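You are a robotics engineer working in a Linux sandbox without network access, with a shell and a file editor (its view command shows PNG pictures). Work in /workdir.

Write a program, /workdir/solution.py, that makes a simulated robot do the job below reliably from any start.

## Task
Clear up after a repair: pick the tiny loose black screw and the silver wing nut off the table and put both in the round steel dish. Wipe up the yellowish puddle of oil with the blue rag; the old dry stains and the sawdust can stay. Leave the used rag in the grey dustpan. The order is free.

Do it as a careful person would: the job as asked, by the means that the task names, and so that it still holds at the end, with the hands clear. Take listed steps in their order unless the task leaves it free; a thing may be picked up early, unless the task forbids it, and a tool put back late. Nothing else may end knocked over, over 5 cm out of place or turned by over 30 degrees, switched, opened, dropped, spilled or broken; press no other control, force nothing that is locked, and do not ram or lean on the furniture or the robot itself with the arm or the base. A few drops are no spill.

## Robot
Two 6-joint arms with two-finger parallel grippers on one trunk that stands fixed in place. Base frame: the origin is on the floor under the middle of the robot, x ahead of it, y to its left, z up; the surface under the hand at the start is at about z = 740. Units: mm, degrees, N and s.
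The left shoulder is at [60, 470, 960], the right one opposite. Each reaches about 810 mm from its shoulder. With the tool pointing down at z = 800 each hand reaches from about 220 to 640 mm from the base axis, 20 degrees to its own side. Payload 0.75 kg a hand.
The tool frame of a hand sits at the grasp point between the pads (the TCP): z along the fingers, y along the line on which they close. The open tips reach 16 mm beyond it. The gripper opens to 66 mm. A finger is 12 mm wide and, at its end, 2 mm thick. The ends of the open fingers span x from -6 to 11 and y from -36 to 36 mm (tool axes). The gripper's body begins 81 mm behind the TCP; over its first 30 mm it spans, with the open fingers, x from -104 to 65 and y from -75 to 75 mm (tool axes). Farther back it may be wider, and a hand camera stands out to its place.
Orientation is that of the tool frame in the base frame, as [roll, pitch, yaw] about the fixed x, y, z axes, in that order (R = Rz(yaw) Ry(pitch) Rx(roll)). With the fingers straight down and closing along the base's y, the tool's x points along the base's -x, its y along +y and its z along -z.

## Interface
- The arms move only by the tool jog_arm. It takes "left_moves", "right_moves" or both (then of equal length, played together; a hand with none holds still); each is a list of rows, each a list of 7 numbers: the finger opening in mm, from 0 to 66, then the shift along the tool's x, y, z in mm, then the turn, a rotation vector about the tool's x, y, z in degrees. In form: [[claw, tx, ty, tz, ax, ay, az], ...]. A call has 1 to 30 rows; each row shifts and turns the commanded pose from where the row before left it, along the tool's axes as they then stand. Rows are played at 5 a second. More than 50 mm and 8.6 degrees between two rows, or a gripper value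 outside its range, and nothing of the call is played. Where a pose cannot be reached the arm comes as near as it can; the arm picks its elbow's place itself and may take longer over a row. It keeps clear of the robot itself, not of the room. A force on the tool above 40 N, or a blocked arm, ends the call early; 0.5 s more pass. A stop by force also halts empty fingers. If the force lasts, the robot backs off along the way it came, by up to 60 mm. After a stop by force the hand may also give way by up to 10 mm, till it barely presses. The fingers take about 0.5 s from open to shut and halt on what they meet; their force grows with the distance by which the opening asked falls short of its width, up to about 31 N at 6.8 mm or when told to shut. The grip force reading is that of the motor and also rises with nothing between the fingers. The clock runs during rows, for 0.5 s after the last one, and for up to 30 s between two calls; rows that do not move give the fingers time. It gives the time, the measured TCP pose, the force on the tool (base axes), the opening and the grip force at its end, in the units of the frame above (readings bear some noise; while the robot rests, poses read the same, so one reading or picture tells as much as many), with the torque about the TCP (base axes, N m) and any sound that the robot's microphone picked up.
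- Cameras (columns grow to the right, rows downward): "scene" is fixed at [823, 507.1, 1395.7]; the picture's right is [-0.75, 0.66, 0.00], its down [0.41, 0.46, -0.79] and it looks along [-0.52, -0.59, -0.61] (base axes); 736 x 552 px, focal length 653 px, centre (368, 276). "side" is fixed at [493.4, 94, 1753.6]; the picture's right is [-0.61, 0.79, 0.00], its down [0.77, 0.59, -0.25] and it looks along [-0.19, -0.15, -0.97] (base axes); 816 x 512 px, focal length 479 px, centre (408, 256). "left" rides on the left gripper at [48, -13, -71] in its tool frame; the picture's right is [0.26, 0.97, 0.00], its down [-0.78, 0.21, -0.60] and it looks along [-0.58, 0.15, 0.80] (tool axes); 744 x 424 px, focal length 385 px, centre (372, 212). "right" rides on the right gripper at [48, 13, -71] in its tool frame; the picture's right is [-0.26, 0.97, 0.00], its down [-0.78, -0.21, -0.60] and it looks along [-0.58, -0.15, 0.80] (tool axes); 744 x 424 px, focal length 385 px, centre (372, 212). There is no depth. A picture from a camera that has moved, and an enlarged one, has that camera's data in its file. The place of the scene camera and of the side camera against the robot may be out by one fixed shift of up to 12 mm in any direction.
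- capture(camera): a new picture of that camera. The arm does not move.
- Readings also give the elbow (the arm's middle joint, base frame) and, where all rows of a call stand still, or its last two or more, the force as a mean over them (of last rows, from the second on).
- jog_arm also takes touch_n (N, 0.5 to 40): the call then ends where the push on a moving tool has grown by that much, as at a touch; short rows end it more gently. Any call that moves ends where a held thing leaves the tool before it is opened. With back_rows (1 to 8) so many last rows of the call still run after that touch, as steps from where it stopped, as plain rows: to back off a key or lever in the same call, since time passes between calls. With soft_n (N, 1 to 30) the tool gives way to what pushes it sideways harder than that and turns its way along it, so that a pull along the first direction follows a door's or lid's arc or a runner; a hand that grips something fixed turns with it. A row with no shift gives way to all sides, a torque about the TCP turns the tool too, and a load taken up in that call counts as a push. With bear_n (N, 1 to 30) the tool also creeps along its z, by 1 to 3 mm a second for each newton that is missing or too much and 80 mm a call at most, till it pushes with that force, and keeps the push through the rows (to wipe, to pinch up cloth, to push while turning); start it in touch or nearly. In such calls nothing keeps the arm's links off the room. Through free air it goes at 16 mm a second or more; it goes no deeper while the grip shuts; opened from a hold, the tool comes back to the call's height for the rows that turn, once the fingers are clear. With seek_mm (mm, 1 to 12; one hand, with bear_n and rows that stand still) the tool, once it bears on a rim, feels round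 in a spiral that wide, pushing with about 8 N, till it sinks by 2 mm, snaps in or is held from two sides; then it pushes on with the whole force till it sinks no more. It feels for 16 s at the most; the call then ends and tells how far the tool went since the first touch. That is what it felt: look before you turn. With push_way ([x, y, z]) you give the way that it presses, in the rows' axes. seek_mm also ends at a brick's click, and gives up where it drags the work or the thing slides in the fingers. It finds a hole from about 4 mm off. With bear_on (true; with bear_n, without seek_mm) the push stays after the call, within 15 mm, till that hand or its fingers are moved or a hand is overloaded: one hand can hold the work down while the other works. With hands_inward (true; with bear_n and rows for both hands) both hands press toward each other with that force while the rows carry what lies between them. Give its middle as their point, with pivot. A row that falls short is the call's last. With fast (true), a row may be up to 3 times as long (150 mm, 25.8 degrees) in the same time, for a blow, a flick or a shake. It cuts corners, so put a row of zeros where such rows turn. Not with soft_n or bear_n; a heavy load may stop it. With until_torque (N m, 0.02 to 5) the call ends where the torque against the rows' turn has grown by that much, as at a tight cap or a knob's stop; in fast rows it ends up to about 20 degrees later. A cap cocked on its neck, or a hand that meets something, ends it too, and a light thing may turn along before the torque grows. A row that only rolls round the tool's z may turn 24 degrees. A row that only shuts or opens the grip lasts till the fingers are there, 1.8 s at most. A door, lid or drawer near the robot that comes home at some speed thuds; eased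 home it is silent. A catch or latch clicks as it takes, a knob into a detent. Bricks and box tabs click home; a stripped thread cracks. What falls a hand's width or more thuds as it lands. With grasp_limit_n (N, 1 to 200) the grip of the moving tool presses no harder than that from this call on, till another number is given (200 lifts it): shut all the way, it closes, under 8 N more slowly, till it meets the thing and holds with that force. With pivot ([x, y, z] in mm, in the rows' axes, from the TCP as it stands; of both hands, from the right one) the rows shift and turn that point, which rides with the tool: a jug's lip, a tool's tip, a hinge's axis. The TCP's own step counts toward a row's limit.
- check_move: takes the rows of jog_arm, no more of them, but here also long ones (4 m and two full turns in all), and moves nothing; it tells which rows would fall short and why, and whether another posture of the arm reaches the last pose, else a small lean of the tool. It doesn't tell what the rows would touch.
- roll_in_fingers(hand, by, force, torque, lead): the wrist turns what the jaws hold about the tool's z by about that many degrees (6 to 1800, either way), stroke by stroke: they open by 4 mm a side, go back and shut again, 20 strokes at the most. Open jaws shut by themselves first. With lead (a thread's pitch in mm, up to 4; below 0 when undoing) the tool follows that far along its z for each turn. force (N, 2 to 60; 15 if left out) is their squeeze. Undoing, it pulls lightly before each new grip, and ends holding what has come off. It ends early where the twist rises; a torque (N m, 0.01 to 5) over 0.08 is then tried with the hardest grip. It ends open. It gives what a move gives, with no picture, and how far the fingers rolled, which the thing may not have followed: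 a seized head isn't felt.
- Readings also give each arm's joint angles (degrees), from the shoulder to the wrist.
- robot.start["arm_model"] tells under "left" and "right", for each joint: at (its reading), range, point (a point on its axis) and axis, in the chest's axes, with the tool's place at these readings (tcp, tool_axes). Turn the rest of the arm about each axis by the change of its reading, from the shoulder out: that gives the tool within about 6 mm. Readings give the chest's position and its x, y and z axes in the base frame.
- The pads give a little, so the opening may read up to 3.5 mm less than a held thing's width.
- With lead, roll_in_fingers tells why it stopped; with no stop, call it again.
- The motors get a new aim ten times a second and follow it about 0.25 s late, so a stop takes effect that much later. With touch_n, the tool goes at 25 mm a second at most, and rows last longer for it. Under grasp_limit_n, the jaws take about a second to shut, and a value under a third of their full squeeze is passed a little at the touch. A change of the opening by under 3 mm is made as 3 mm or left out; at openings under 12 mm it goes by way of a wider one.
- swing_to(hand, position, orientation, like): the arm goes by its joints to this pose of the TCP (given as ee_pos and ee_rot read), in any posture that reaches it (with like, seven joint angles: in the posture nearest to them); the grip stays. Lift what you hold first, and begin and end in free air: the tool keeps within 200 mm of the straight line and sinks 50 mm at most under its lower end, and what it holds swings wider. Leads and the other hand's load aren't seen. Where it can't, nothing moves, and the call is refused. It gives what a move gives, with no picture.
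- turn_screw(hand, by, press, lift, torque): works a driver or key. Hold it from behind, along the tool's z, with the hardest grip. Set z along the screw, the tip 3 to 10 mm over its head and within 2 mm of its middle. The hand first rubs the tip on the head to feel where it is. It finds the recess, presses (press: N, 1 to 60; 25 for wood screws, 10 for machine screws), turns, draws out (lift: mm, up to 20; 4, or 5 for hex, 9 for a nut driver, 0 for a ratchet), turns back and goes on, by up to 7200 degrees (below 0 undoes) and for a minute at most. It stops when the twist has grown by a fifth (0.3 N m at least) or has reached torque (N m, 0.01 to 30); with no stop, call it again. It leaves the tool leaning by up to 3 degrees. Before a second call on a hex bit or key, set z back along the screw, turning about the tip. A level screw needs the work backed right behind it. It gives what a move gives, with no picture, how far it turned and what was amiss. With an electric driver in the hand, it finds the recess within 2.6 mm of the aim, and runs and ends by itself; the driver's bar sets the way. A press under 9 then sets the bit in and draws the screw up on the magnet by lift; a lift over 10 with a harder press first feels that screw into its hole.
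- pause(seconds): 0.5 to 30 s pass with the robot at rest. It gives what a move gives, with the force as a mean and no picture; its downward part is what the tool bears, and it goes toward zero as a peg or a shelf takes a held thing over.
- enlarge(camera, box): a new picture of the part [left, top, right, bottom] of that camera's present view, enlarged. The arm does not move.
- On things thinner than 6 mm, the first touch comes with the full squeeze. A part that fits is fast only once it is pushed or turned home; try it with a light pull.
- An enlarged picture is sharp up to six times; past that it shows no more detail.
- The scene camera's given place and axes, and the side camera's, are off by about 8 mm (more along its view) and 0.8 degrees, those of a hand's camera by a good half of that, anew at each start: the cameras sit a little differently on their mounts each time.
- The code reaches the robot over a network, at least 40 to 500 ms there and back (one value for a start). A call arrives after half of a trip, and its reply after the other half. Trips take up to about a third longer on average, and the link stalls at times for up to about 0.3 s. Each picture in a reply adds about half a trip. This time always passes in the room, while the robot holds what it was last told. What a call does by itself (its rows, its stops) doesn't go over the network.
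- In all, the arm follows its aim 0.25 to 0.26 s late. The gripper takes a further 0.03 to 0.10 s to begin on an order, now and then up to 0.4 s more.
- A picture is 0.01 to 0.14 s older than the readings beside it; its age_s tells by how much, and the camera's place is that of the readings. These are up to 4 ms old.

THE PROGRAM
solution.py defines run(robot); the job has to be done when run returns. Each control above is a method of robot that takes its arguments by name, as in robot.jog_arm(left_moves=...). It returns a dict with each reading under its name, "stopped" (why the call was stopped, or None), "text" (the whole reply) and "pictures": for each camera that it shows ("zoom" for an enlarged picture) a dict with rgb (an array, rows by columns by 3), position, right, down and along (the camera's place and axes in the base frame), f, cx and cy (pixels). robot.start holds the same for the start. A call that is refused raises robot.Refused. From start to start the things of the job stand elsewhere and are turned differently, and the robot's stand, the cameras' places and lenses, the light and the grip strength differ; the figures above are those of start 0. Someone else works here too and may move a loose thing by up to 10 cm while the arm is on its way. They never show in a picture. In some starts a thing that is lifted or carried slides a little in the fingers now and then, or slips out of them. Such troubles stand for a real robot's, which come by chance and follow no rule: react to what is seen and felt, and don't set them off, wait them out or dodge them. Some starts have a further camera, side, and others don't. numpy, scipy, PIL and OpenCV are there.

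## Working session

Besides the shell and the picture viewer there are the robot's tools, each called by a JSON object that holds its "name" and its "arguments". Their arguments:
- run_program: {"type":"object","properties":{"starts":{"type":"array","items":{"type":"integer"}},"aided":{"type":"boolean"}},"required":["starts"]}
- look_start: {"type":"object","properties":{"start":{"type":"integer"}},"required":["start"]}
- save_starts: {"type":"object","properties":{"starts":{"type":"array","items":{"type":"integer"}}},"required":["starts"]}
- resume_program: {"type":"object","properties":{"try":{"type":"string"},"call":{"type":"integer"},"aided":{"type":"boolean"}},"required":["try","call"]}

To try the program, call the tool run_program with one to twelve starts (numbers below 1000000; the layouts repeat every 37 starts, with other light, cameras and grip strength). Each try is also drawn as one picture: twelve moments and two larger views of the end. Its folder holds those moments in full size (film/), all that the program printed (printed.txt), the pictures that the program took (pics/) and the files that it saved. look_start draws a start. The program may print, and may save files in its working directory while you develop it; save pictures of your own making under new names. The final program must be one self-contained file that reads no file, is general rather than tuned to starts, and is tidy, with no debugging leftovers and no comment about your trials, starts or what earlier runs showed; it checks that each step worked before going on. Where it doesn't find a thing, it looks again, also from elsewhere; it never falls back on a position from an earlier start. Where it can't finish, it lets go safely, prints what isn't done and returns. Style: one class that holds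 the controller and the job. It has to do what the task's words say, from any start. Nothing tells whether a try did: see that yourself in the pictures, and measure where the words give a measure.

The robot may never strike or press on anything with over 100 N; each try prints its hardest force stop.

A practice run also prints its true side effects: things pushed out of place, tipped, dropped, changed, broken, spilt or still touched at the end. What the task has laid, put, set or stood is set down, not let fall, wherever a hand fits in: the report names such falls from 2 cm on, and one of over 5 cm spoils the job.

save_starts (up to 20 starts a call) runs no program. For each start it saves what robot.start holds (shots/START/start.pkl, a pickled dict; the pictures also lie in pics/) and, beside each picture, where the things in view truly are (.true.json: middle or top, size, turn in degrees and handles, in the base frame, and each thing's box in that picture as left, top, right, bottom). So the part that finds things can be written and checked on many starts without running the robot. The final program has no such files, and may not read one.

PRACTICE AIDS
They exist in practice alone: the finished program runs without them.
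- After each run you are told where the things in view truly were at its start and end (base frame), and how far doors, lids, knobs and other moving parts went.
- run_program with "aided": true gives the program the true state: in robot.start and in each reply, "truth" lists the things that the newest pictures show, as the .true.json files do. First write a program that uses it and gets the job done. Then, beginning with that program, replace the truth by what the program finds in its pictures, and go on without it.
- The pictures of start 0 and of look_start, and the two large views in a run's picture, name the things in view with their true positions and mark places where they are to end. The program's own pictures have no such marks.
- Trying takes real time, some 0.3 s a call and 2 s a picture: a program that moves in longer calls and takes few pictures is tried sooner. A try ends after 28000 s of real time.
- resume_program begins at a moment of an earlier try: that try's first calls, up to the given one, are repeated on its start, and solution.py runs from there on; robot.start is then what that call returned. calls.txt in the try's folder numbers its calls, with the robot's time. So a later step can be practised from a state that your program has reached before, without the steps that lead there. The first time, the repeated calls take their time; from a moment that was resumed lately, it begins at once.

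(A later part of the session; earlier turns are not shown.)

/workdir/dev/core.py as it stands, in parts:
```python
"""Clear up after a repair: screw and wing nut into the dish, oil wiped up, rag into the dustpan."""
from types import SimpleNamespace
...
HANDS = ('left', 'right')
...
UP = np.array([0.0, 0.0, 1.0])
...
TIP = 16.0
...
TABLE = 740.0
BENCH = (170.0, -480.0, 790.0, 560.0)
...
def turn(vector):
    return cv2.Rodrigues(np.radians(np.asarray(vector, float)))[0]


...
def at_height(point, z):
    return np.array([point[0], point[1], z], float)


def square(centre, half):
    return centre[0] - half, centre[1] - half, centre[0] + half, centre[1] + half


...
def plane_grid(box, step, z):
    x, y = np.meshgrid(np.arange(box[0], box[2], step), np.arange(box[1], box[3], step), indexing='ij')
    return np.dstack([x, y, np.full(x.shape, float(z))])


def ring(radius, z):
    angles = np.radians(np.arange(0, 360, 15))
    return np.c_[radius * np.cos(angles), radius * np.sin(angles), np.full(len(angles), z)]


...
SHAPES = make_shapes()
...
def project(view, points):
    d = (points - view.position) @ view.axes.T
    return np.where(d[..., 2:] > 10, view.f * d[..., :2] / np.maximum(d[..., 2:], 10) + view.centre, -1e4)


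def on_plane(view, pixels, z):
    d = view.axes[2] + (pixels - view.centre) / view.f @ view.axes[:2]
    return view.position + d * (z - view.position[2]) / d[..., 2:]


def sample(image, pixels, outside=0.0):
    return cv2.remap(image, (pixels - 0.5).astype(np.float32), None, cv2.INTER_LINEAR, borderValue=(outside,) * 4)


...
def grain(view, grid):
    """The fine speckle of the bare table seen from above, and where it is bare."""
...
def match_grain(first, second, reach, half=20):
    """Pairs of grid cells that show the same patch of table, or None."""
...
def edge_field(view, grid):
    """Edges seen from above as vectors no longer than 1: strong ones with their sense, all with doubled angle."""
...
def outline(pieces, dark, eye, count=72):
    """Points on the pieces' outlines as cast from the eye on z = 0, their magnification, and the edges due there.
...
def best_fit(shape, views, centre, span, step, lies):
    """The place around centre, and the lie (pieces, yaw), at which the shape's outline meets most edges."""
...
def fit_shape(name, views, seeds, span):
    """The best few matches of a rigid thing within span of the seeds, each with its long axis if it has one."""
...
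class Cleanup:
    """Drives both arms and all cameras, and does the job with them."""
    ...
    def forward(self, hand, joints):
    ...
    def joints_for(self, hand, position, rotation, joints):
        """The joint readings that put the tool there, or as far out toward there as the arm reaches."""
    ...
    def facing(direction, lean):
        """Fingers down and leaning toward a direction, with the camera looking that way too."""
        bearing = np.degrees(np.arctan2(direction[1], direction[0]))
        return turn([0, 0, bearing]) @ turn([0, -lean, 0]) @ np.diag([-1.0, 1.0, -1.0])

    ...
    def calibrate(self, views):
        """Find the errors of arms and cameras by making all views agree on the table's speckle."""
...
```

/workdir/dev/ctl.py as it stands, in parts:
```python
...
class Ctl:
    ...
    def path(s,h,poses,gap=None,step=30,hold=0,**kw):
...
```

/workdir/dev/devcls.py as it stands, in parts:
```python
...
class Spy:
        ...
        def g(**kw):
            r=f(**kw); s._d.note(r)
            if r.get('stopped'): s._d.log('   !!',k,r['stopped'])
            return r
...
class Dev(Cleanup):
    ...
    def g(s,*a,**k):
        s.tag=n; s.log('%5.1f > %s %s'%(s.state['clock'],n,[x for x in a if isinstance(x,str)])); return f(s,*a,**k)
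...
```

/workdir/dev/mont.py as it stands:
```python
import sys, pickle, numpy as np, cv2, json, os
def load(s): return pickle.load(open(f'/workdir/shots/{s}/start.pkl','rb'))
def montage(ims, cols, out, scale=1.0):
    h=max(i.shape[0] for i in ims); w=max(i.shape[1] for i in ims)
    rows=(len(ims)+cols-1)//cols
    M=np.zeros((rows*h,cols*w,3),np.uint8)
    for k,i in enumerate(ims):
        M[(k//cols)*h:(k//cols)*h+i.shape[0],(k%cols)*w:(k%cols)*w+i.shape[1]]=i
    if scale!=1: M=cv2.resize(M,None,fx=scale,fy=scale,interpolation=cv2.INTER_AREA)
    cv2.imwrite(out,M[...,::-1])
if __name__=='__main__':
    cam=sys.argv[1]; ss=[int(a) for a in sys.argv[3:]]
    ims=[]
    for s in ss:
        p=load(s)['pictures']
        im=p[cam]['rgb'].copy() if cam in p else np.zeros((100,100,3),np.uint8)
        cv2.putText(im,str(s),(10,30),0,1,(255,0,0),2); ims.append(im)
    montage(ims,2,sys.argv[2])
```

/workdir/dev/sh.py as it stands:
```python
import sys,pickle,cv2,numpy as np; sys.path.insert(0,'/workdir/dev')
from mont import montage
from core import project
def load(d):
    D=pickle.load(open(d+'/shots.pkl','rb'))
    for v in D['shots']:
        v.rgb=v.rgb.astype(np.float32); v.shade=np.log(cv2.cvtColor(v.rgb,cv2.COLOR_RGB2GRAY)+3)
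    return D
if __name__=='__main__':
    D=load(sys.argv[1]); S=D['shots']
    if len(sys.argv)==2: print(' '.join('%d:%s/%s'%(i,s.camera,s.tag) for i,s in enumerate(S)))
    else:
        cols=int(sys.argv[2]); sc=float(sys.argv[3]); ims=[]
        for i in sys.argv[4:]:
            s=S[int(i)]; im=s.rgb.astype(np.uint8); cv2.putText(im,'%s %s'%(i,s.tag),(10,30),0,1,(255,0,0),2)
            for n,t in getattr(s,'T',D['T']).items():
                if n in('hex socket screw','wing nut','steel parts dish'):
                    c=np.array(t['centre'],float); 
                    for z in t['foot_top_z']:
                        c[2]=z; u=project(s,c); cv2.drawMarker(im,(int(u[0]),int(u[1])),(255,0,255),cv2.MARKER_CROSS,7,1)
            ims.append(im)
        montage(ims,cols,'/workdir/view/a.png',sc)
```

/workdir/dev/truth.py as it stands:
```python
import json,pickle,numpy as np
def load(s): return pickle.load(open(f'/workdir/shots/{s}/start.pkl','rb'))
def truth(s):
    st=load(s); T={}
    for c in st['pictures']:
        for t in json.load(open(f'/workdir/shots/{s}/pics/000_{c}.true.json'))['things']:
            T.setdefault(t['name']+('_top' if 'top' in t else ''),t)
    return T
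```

```bash
cd /workdir; export OMP_NUM_THREADS=1 OPENBLAS_NUM_THREADS=1; cat > dev/an7.py <<'E'
import sys,time; sys.path.insert(0,'/workdir/dev')
import core; from core import *
from sh import load
import truth
np.set_printoptions(precision=2,suppress=True,linewidth=220)
class M(Cleanup):
    def feats(s,hand,j):
        p,R,J=s.forward(hand,j); z=R[:,2]
        tq=J[3:].T@np.cross(z,-UP)        # wrist torque shares
        lever=np.degrees(J[2])/-400       # arm torque shares
        return tq,lever
    def pose(s,hand,joints=None):
        e=s.error[hand]; tq,lev=s.feats(hand,joints)
        d=np.zeros(6); d[3]=e[12]*tq[3]+e[16]*np.tanh(tq[3]/.03); d[4]=e[13]*tq[4]+e[17]*np.tanh(tq[4]/.03); d[1]=e[14]*(lev[1]-1); d[2]=e[15]*(lev[2]-.7)
        p,r,_=s.forward(hand,joints+e[:6]+d); return p+e[6:9],r
    def correct(s,view):
        full=s.error
        s.error_=full
        (position, axes), error = view.given, s.error[view.camera]
        if view.camera in HANDS:
            (p0, r0), (p1, r1) = view.read, s.pose(view.camera, view.joints)
            r2 = r1 @ turn(error[9:12])
            view.position = p1 + TIP * r1[:, 2] + r2 @ ((position - p0) @ r0 + s.mount[view.camera] - TIP * UP)
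            view.axes = axes @ r0 @ r2.T
        else: view.position, view.axes = position + error[3:], axes @ turn(error[:3]).T
        return view
def links_of(c,views,reach):
    step=1.25; grid=plane_grid(BENCH,step,TABLE); g=[grain(c.correct(v),grid) for v in views]; L=[]
    for i,a in enumerate(views):
        for j,b in enumerate(views[:i]):
            if j>=10: continue
            pairs=match_grain(g[i],g[j],reach)
            if pairs is not None:
                pairs=pairs[::max(1,len(pairs)//25)]
                sp=grid[0,0]+np.insert(pairs*step,2,0,axis=2); L.append((a,b,project(a,sp[:,0]),project(b,sp[:,1])))
    return L
def solve(c,views,L,extra):
    spread=np.concatenate([[3,1,1,5,1.5,4,2,2,3,.4,.4,.4,*extra] if n in HANDS else [.6]*3+[9]*3 for n in c.error]); cuts=np.cumsum([len(e) for e in c.error.values()])[:-1]
    ids={v.id for v in views}; LL=[l for l in L if l[0].id in ids and l[1].id in ids]
    def f(x):
        c.error=dict(zip(c.error,np.split(x,cuts))); t=[x/spread]
        for v in views:
            c.correct(v)
            if v.camera in HANDS: t.append((c.pose(v.camera,v.joints)[0]-v.read[0])/10)
        for a,b,x1,x2 in LL: t+= [(project(b,on_plane(a,x1,TABLE))-x2).ravel()/2,(project(a,on_plane(b,x2,TABLE))-x1).ravel()/2]
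        return np.concatenate(t)
    x=np.concatenate(list(c.error.values())); x[spread<1e-2]=0
    f(least_squares(f,x,loss='soft_l1',x_scale=spread,max_nfev=12).x)
def report(c,S,L,tag):
    for v in S: c.correct(v)
    o=[]
    for v in S[10:]:
        d=[np.linalg.norm(on_plane(a,x,TABLE)-on_plane(b,y,TABLE),axis=1) for a,b,x,y in L if a is v]
        o.append(np.median(np.concatenate(d)) if d else np.nan)
    print(tag.ljust(10),np.array(o).round(1)); 
    for h in HANDS: print('      ',c.error[h])
def go(run):
    D=load(run); S=D['shots']; c=M(SimpleNamespace(start=truth.load(0))); c.mount=D['mount']
    c.error={k:np.r_[e,np.zeros(6)] if k in HANDS else e for k,e in D['error'].items()}
    L=links_of(c,S,24); print(run,len(L)); report(c,S,L,'survey')
    z=1e-3
    for tag,ex in(('offsets',[z]*6),('elastic',[5,5,2,2,z,z]),('play',[5,5,2,2,1,1])):
        solve(c,S,L,ex); report(c,S,L,tag)
if __name__=='__main__': go(sys.argv[1])
E
(python dev/an7.py runs/013_start3 > /tmp/a3 2>&1 & python dev/an7.py runs/013_start10 > /tmp/a10 2>&1; wait; python dev/an7.py runs/013_start12 > /tmp/a12 2>&1); cat /tmp/a3 /tmp/a10 /tmp/a12
```

```text
runs/013_start3 222
survey     [14.7 13.7  5.4  1.3  8.1  6.6  1.1  7.   5.2  1.4  9.   7.1  4.2  6.7  6.9  6.3  2.9  4.5  4.7  3.4]
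       [ 0.58  0.09  0.62 -0.28  0.65 -1.72  0.97  1.89  1.18  0.05 -0.39  0.01  0.    0.    0.    0.    0.    0.  ]
       [-1.35 -0.05 -0.18  4.14  2.85 -3.34  1.05 -4.52 -5.09 -0.38 -0.52 -0.02  0.    0.    0.    0.    0.    0.  ]
offsets    [1.6 1.6 1.6 1.1 2.4 1.5 0.8 1.7 1.4 1.2 1.4 1.  1.  2.9 2.2 1.5 1.3 1.6 2.3 2.4]
       [ 0.42 -0.1   1.11 -0.39 -0.27 -1.84  1.16  2.53  3.31  0.27  0.23  0.02  0.    0.    0.    0.    0.   -0.  ]
       [-1.32  0.4   0.18  3.97  1.71 -3.42  0.94 -5.35  2.17 -0.38 -0.04 -0.02 -0.   -0.   -0.   -0.   -0.   -0.  ]
elastic    [1.1 1.2 1.3 0.9 2.  1.  0.6 1.5 1.3 0.8 1.1 1.1 0.7 0.9 0.7 0.7 0.7 0.7 1.4 1. ]
       [ 0.45 -0.2   1.16 -0.39 -0.15 -1.74  1.95  0.97  2.95  0.26  0.33  0.06  0.01 -0.22  0.23  0.3   0.   -0.  ]
       [-1.28 -0.55  1.18  3.98  1.53 -3.43  4.02 -1.75 -2.41 -0.38 -0.07 -0.01 -0.37 -0.51  0.46  0.02 -0.    0.  ]
play       [1.  1.2 1.4 1.  2.  0.9 0.6 1.4 1.2 1.1 1.1 1.1 0.7 0.9 0.7 0.8 0.7 0.7 1.4 1.1]
       [ 0.46 -0.15  1.07 -0.4  -0.07 -1.74  1.88  1.15  3.03  0.26  0.27  0.06 -0.04 -0.18  0.23  0.41  0.06 -0.04]
       [-1.29 -0.53  1.13  3.98  1.55 -3.43  3.87 -2.07 -2.3  -0.38 -0.06 -0.01 -0.35 -0.55  0.43  0.09 -0.01  0.  ]
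runs/013_start10 231
survey     [22.3 23.5 11.9  7.3 17.4 18.4  4.2 10.  16.4  3.7 14.3 11.   5.9  3.8  8.8 11.5  1.3  7.4  7.9  1.4]
       [-0.2   0.01  0.03  1.7   0.28  1.57  0.75  2.84  0.79  1.04 -0.47 -0.01  0.    0.    0.    0.    0.    0.  ]
       [-1.6  -0.28  0.32  4.65  0.97  2.68  0.7  -5.63  2.82 -0.17 -0.5   0.02  0.    0.    0.    0.    0.    0.  ]
offsets    [3.2 3.  3.2 4.8 2.  2.2 1.5 3.3 3.1 1.5 2.7 2.6 1.8 2.6 1.2 2.2 1.5 1.7 1.7 1.9]
       [-0.33 -0.27  0.79  2.19 -1.58  1.61  0.28  5.19  5.08  0.18  1.03  0.09  0.    0.12  0.    0.   -0.08 -0.  ]
       [-1.7  -0.29  0.91  4.85 -0.3   2.71  0.97 -5.43  7.77  0.26  0.31  0.04  0.    0.    0.02  0.   -0.    0.  ]
elastic    [1.7 2.6 2.5 4.2 1.3 1.7 1.8 2.9 2.9 1.4 2.3 2.3 1.4 2.  1.  2.2 1.1 1.5 1.7 1.6]
       [-0.27 -0.69  1.1   2.19 -1.39  1.68  1.06  2.85  2.46  0.15  0.98  0.06  0.67  0.67  0.37 -0.5  -0.17 -0.09]
       [-1.63 -0.86  1.39  4.85 -0.26  2.77  2.16 -2.65  4.66  0.25  0.31  0.04  0.27 -0.48  0.45  0.58 -0.1  -0.  ]
play       [1.4 2.4 2.8 3.7 1.4 1.6 1.8 2.5 3.1 1.8 2.1 2.2 1.1 1.8 1.1 2.5 1.2 1.4 1.9 1.8]
       [-0.25 -0.68  1.    2.18 -1.33  1.72  1.02  3.27  2.3   0.18  0.98  0.06  1.    0.52  0.37 -0.15 -0.28 -0.12]
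       [-1.62 -0.76  1.22  4.84 -0.2   2.77  1.88 -3.2   4.77  0.22  0.28  0.04  0.52 -0.62  0.41  1.   -0.18 -0.04]
runs/013_start12 226
survey     [10.5 10.2  6.3  2.1  8.6  9.4  2.1  7.3  7.3  2.1 12.3  9.6  3.8  1.7  6.1  6.8  1.2  5.   5.4  1.2]
       [-0.14 -0.43  0.04  0.37  0.73  1.47 -0.24 -0.1  -3.55  0.72 -0.92 -0.01  0.    0.    0.    0.    0.    0.  ]
       [-0.72 -0.15  0.56  1.48  0.42  2.3   0.54  0.09  0.24 -0.04 -0.74  0.03  0.    0.    0.    0.    0.    0.  ]
offsets    [1.4 1.2 1.5 1.1 1.1 1.4 1.  1.1 1.5 1.1 1.4 1.6 0.9 1.1 1.3 1.4 1.1 1.6 1.2 0.9]
       [-0.05 -0.35 -0.1   0.84  0.29  1.78 -0.16  2.31 -2.59  0.17 -0.34  0.05  0.    0.    0.    0.    0.    0.  ]
       [-0.75  0.08  0.66  1.37 -0.32  2.19  0.42 -1.12  4.22 -0.16 -0.09  0.06 -0.    0.    0.    0.   -0.   -0.  ]
elastic    [1.2 1.2 1.8 1.1 0.8 1.4 0.9 0.8 1.7 0.9 1.6 1.5 0.7 1.  0.9 1.4 0.9 1.6 1.2 1.2]
       [-0.01 -0.33 -0.21  0.86  0.42  1.78 -0.11  1.69 -3.    0.17 -0.37  0.03  0.12 -0.61  0.07  0.89  0.   -0.  ]
       [-0.74 -0.25  0.9   1.38 -0.34  2.2   0.88 -0.47  2.41 -0.16 -0.01  0.05 -0.24 -0.13  0.2   0.15 -0.   -0.  ]
play       [1.2 1.2 1.6 1.  0.9 1.4 0.9 0.9 1.7 0.9 1.5 1.4 0.8 1.1 0.9 1.4 0.9 1.5 1.2 1.4]
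       [-0.02 -0.29 -0.28  0.85  0.47  1.78 -0.14  2.04 -2.94  0.16 -0.42  0.03  0.02 -0.56  0.04  0.92  0.07 -0.02]
       [-0.75 -0.17  0.79  1.37 -0.29  2.19  0.74 -0.73  2.72 -0.16 -0.05  0.05 -0.19 -0.12  0.16  0.27  0.01 -0.03]
```

```bash
cd /workdir; export OMP_NUM_THREADS=1 OPENBLAS_NUM_THREADS=1; cat > dev/an8.py <<'E'
from an7 import *
def go(run):
    D=load(run); S=D['shots']; c=M(SimpleNamespace(start=truth.load(0))); c.mount=D['mount']
    c.error={k:np.r_[e,np.zeros(6)] if k in HANDS else e for k,e in D['error'].items()}
    L=links_of(c,S,24); solve(c,S,L,[5,5,2,2,1e-3,1e-3]); L=links_of(c,S,8); solve(c,S,L,[5,5,2,2,1e-3,1e-3]); print(run)
    Q=[]
    for h,sg in(('right',1),('left',-1)):
        for p,look,lean in(((280,-250,756),45,0),((430,-80,756),45,0),((560,-60,756),40,22),((380,-100,756),130,15)):
            p=np.array(p)*[1,sg,1.]; R=c.facing(turn([0,0,sg*look])[:,0],lean)
            Q.append((h,c.joints_for(h,p,R,np.array([sg*45,20,90,0,70,0.]))))
    ref=np.array([c.pose(h,j)[0] for h,j in Q])
    for sub in([],[0],[0,7],[0,4],[1,7],[0,7,9],[0,4,8],[0,7,8]):
        b=Cleanup(SimpleNamespace(start=truth.load(0))); V=S[:6]+[S[10+i] for i in sub]+S[6:10]+[S[20+i] for i in sub]
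        b.state=dict(b.state); 
        for v in V: b.correct(v)
        t=time.time(); b.calibrate(V); t=time.time()-t
        for v in S: b.correct(v)
        o=[np.median(np.concatenate([np.linalg.norm(on_plane(a,x,TABLE)-on_plane(bb,y,TABLE),axis=1) for a,bb,x,y in L if a is v])) for v in S[10:]]
        print(str(sub).ljust(10),'mean %.1f max %.1f t %.0f'%(np.mean(o),np.max(o),t),'dz',(np.array([b.pose(h,j)[0] for h,j in Q])-ref)[:,2].round(1), [sum(len(x) for a,bb,x,y in b.links if a is v or bb is v) for v in V if v.id>=10])
go(sys.argv[1])
E
cd dev; (python an8.py ../runs/013_start3 > /tmp/a3 2>&1 & python an8.py ../runs/013_start10 > /tmp/a10 2>&1; wait; python an8.py ../runs/013_start12 > /tmp/a12 2>&1); cat /tmp/a3 /tmp/a10 /tmp/a12
```

```text
../runs/013_start3
[]         mean 6.1 max 15.2 t 7 dz [-2.5  0.2  1.  -0.4 -3.  -1.6 -1.2 -1.8] []
[0]        mean 2.4 max 5.7 t 9 dz [ 0.2  2.2  3.5  1.7 -1.9 -0.4  0.8 -0.9] [754, 909]
[0, 7]     mean 2.2 max 5.5 t 12 dz [ 0.7  1.8  2.9  1.4 -2.1 -0.9  0.4 -1.2] [805, 507, 1029, 658]
[0, 4]     mean 1.7 max 2.8 t 12 dz [ 6.3  7.2  8.4  6.8 -1.5  0.3  1.7 -0.2] [787, 80, 992, 487]
[1, 7]     mean 2.3 max 5.9 t 12 dz [-0.5  0.5  1.5  0.1 -2.5 -1.6 -0.4 -1.9] [1295, 543, 1356, 730]
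[0, 7, 9]  mean 2.3 max 6.3 t 14 dz [-0.5  0.9  2.1  0.5 -2.8 -1.7 -0.5 -2.1] [851, 587, 437, 1098, 703, 389]
[0, 4, 8]  mean 1.7 max 3.3 t 14 dz [4.9 5.6 6.6 5.2 1.2 1.5 2.5 1.2] [863, 72, 1064, 1074, 527, 574]
[0, 7, 8]  mean 1.7 max 3.3 t 14 dz [4.3 5.2 6.3 4.8 1.1 1.4 2.4 1.1] [904, 554, 1085, 1123, 727, 631]
../runs/013_start10
[]         mean 11.0 max 32.3 t 8 dz [-3.3 -1.3 -0.2 -2.1 -3.3 -2.3 -3.3 -2.7] []
[0]        mean 3.7 max 9.8 t 10 dz [0.8 1.6 3.4 1.  0.7 1.2 2.1 0.9] [931, 1059]
[0, 7]     mean 3.7 max 9.9 t 12 dz [-1.3 -0.   2.  -0.7 -1.  -0.4  0.6 -0.7] [999, 688, 1273, 969]
[0, 4]     mean 3.3 max 8.0 t 12 dz [-0.6  0.6  2.5 -0.1 -1.7  0.1  1.3 -0.4] [971, 392, 1199, 745]
[1, 7]     mean 4.0 max 9.1 t 12 dz [-3.  -2.3 -0.7 -2.7 -1.6 -2.  -1.6 -2. ] [1337, 687, 1682, 1051]
[0, 7, 9]  mean 3.4 max 9.1 t 15 dz [-1.7 -0.4  1.5 -1.1 -1.3 -1.2 -0.5 -1.4] [1059, 758, 540, 1340, 1056, 298]
[0, 4, 8]  mean 3.0 max 7.9 t 16 dz [-0.2  1.2  3.1  0.5  0.6  1.7  2.6  1.4] [1087, 439, 1312, 1365, 805, 683]
[0, 7, 8]  mean 3.2 max 10.2 t 15 dz [-0.8  0.6  2.6 -0.1  0.9  1.3  2.1  1.1] [1135, 735, 1317, 1376, 1031, 653]
../runs/013_start12
[]         mean 6.0 max 11.6 t 6 dz [-2.2 -1.  -0.9 -1.2 -1.6 -0.8 -0.4 -1.4] []
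[0]        mean 2.0 max 3.1 t 8 dz [-0.1  0.6  1.3  0.3  1.4  1.3  2.2  1.1] [572, 676]
[0, 7]     mean 1.6 max 2.5 t 10 dz [-0.   0.5  1.2  0.3  0.1  0.5  1.6  0.2] [644, 575, 754, 698]
[0, 4]     mean 1.6 max 2.7 t 10 dz [0.7 1.  1.6 0.8 0.9 1.5 2.6 1.2] [608, 231, 764, 658]
[1, 7]     mean 1.6 max 2.5 t 11 dz [ 0.1  0.1  0.8  0.  -0.3 -0.2  0.9 -0.4] [683, 583, 1226, 733]
[0, 7, 9]  mean 1.6 max 3.1 t 12 dz [-1.3 -0.7 -0.1 -0.9 -0.8 -0.4  0.6 -0.7] [693, 619, 429, 834, 764, 404]
[0, 4, 8]  mean 1.7 max 3.0 t 12 dz [0.6 0.7 1.2 0.5 2.2 2.7 3.8 2.4] [709, 272, 595, 853, 677, 757]
[0, 7, 8]  mean 1.6 max 2.8 t 12 dz [-0.1  0.1  0.7 -0.   0.9  1.3  2.5  1. ] [715, 595, 611, 845, 738, 736]
```

```bash
cd /workdir; export OMP_NUM_THREADS=1 OPENBLAS_NUM_THREADS=1; cat > dev/m3.py <<'E'
import sys; sys.path.insert(0,'/workdir/dev')
from sh import *
import core; from core import *
def overlay(v,f,half=26,size=(400,340)):
    c=f.position; R=turn([0,0,f.yaw]); u=project(v,c+[0,0,8]); k=v.f*half/np.linalg.norm(c-v.position); sc=size[0]/2/k
    M=np.array([[sc,0,size[0]/2-sc*(u[0]-.5)],[0,sc,size[1]/2-sc*(u[1]-.5)]]); im=cv2.warpAffine(v.rgb.astype(np.uint8),M,size,flags=cv2.INTER_CUBIC)
    for p in f.pieces:
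        q=(project(v,c+np.array(p)@R.T)-.5)@M[:,:2].T+M[:,2]; cv2.polylines(im,[cv2.convexHull((q*16).astype(np.int32))],True,(255,0,0),1,cv2.LINE_AA,4)
    cv2.putText(im,'%d %s %.2f'%(v.id,v.camera,f.score),(5,20),0,.7,(255,255,0),2)
    return im
if __name__=='__main__':
    ims=[]
    for run,idx in(('012_start2',(11,12,13,18,19,30,31,32)),('012_start0',(10,12,18,20))):
        S=load('runs/'+run)['shots']
        for i in idx:
            v=S[i]; t=v.T['wing nut']; f=fit_shape('wing nut',[v],[at_height(t['centre'],t['foot_top_z'][0])],14)[0]; ims.append(overlay(v,f))
    montage(ims,4,'view/a.png')
E
python dev/m3.py
```

```text
(no output)
```

View /workdir/view/a.png

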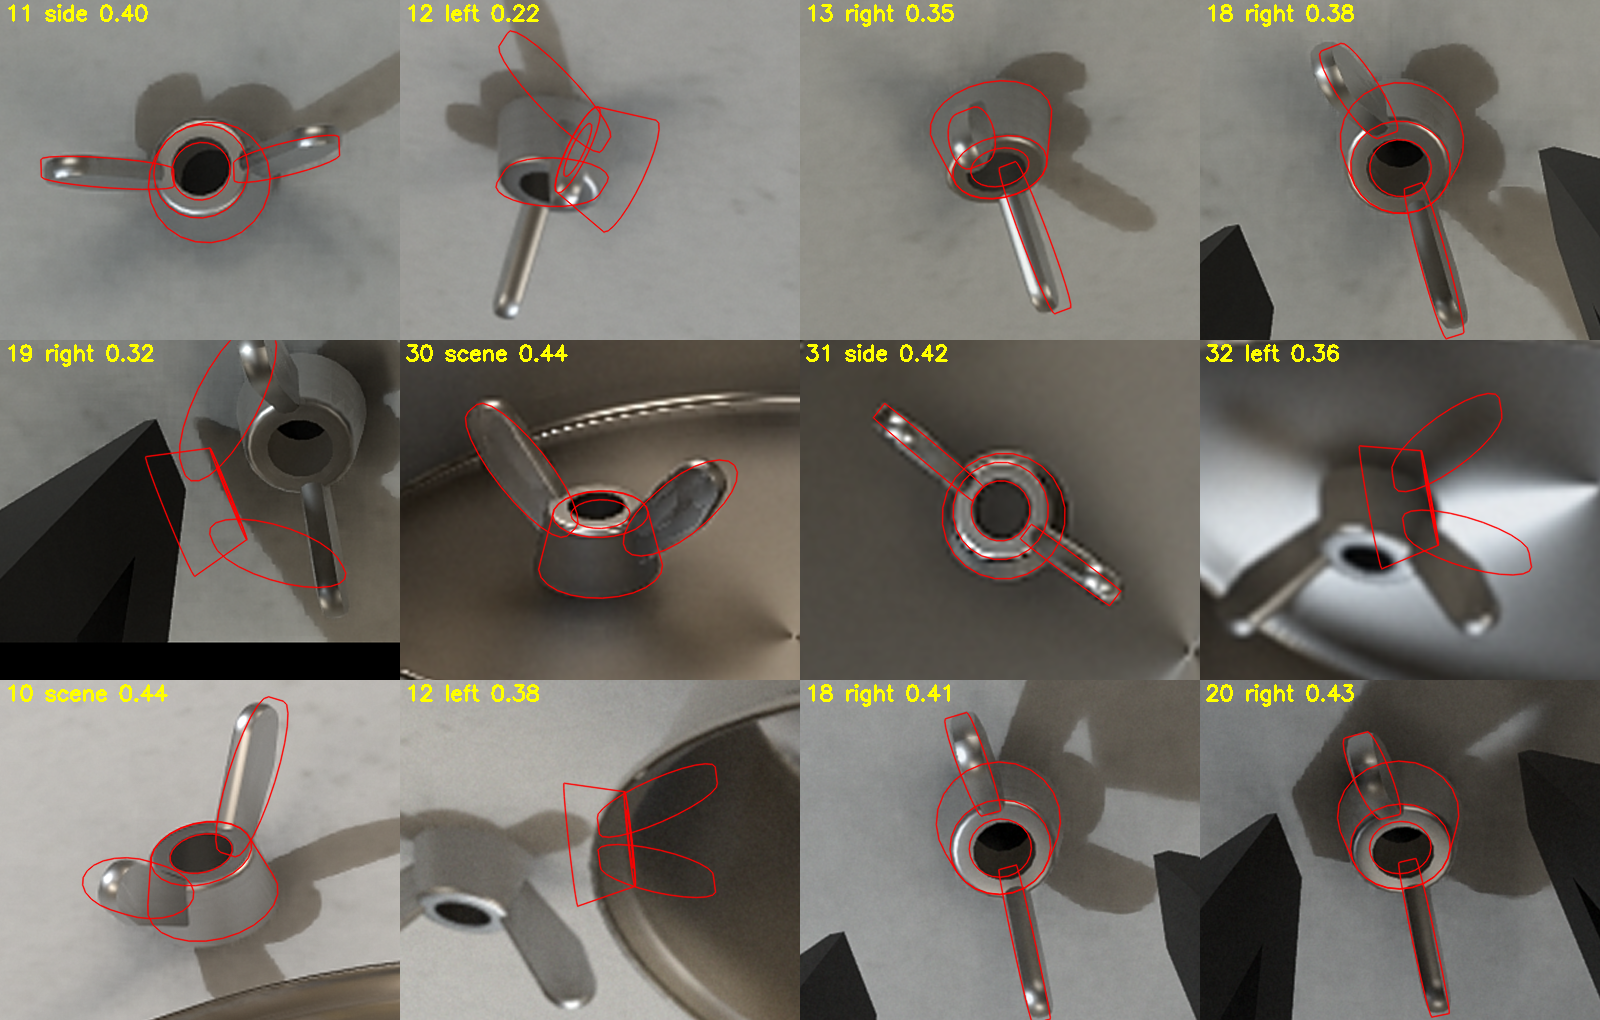

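```bash
cd /workdir; export OMP_NUM_THREADS=1 OPENBLAS_NUM_THREADS=1; cat > dev/m4.py <<'E'
import sys; sys.path.insert(0,'/workdir/dev')
from m3 import *
from scipy.optimize import minimize
def nut(p):
    rb,rt,h,rh,cx,cz,a,b,tilt,th,pw=p
    t=np.radians(np.arange(0,360,15)); c,s=np.cos(t),np.sin(t)
    blade=np.c_[a*np.sign(c)*np.abs(c)**pw,0*c,b*np.sign(s)*np.abs(s)**pw]@turn([0,-tilt,0]).T+[cx,0,cz]
    wing=np.r_[blade+[0,th,0],blade-[0,th,0]]
    return [np.r_[ring(rb,0),ring(rt,h)],ring(rt,h),ring(rh,h),wing,wing*[-1,1,1]]
p0=np.array([7.8,6,7.5,3.7,11.3,11,10,3.4,45,1.1,1.])
sh=SHAPES['wing nut']; data=[]
for run,idx in(('012_start2',(10,11,12,13,18,19,30,31,32,33)),('012_start0',(10,11,12,13,18,19,20,31,32,33,34))):
    S=load('runs/'+run)['shots']
    for i in idx:
        v=S[i]; t=v.T['wing nut']; c=at_height(t['centre'],t['foot_top_z'][0])
        f=best_fit(sh,[v],c,20,.8,[(nut(p0),t['yaw']+k) for k in(-6,0,6)])
        data.append([v,f])
def refit(p):
    for d in data:
        for step in(.5,.25): d[1]=best_fit(sh,[d[0]],d[1].position,3*step,step,[(nut(p),d[1].yaw+k*step*3) for k in range(-3,4)])
refit(p0); print(np.round([f.score for v,f in data],2))
p=p0
for it in range(3):
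    cell=.3; F=[]
    for v,f in data:
        g=plane_grid(square(f.position,45),cell,f.position[2]); F.append((edge_field(v,g),g[0,0,:2]))
    def cost(p):
        P=nut(p); tot=0
        for (v,f),(fld,g0) in zip(data,F):
            pts,sc,e=outline([q@turn([0,0,f.yaw]).T for q in P],0,v.position-f.position,200)
            tot+=(sample(fld,((pts+f.position[:2]-g0)/cell+.5)[None,:,::-1])[0]*e).sum()/len(pts)
        return -tot/len(data)
    sc=np.array([.4,.4,.4,.4,.4,.4,.5,.4,2,.2,.1])
    r=minimize(lambda x:cost(p+x*sc),np.zeros(11),method='Powell',options=dict(maxiter=3,xtol=.05),bounds=[(-3,3)]*11); p=p+r.x*sc; refit(p)
    print(p.round(2),r.fun,np.round([f.score for v,f in data],2))
montage([overlay(v,f,size=(320,270)) for v,f in data[:20]],5,'view/a.png')
E
python dev/m4.py
```

```text
[0.27 0.42 0.34 0.38 0.38 0.39 0.4  0.46 0.46 0.28 0.39 0.48 0.18 0.43
 0.48 0.43 0.36 0.39 0.49 0.4  0.37]
[ 8.08  5.84  7.64  3.86 11.66 11.24  8.68  3.51 46.41  1.16  0.92] -0.4365525785602614 [0.37 0.39 0.33 0.38 0.41 0.47 0.44 0.55 0.47 0.34 0.46 0.49 0.18 0.43
 0.5  0.5  0.41 0.47 0.52 0.48 0.4 ]
[ 7.98  5.65  7.69  3.57 11.9  11.29  8.39  3.41 42.69  1.16  0.9 ] -0.44006005407242427 [0.34 0.39 0.31 0.37 0.46 0.42 0.45 0.5  0.45 0.36 0.45 0.45 0.19 0.49
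 0.52 0.55 0.55 0.43 0.48 0.46 0.43]
[ 8.08  5.6   7.72  3.87 12.06 11.5   8.08  3.21 45.85  1.29  0.71] -0.4601111761229979 [0.36 0.4  0.3  0.36 0.47 0.45 0.46 0.57 0.49 0.39 0.45 0.53 0.18 0.47
 0.51 0.53 0.57 0.52 0.52 0.49 0.38]
```

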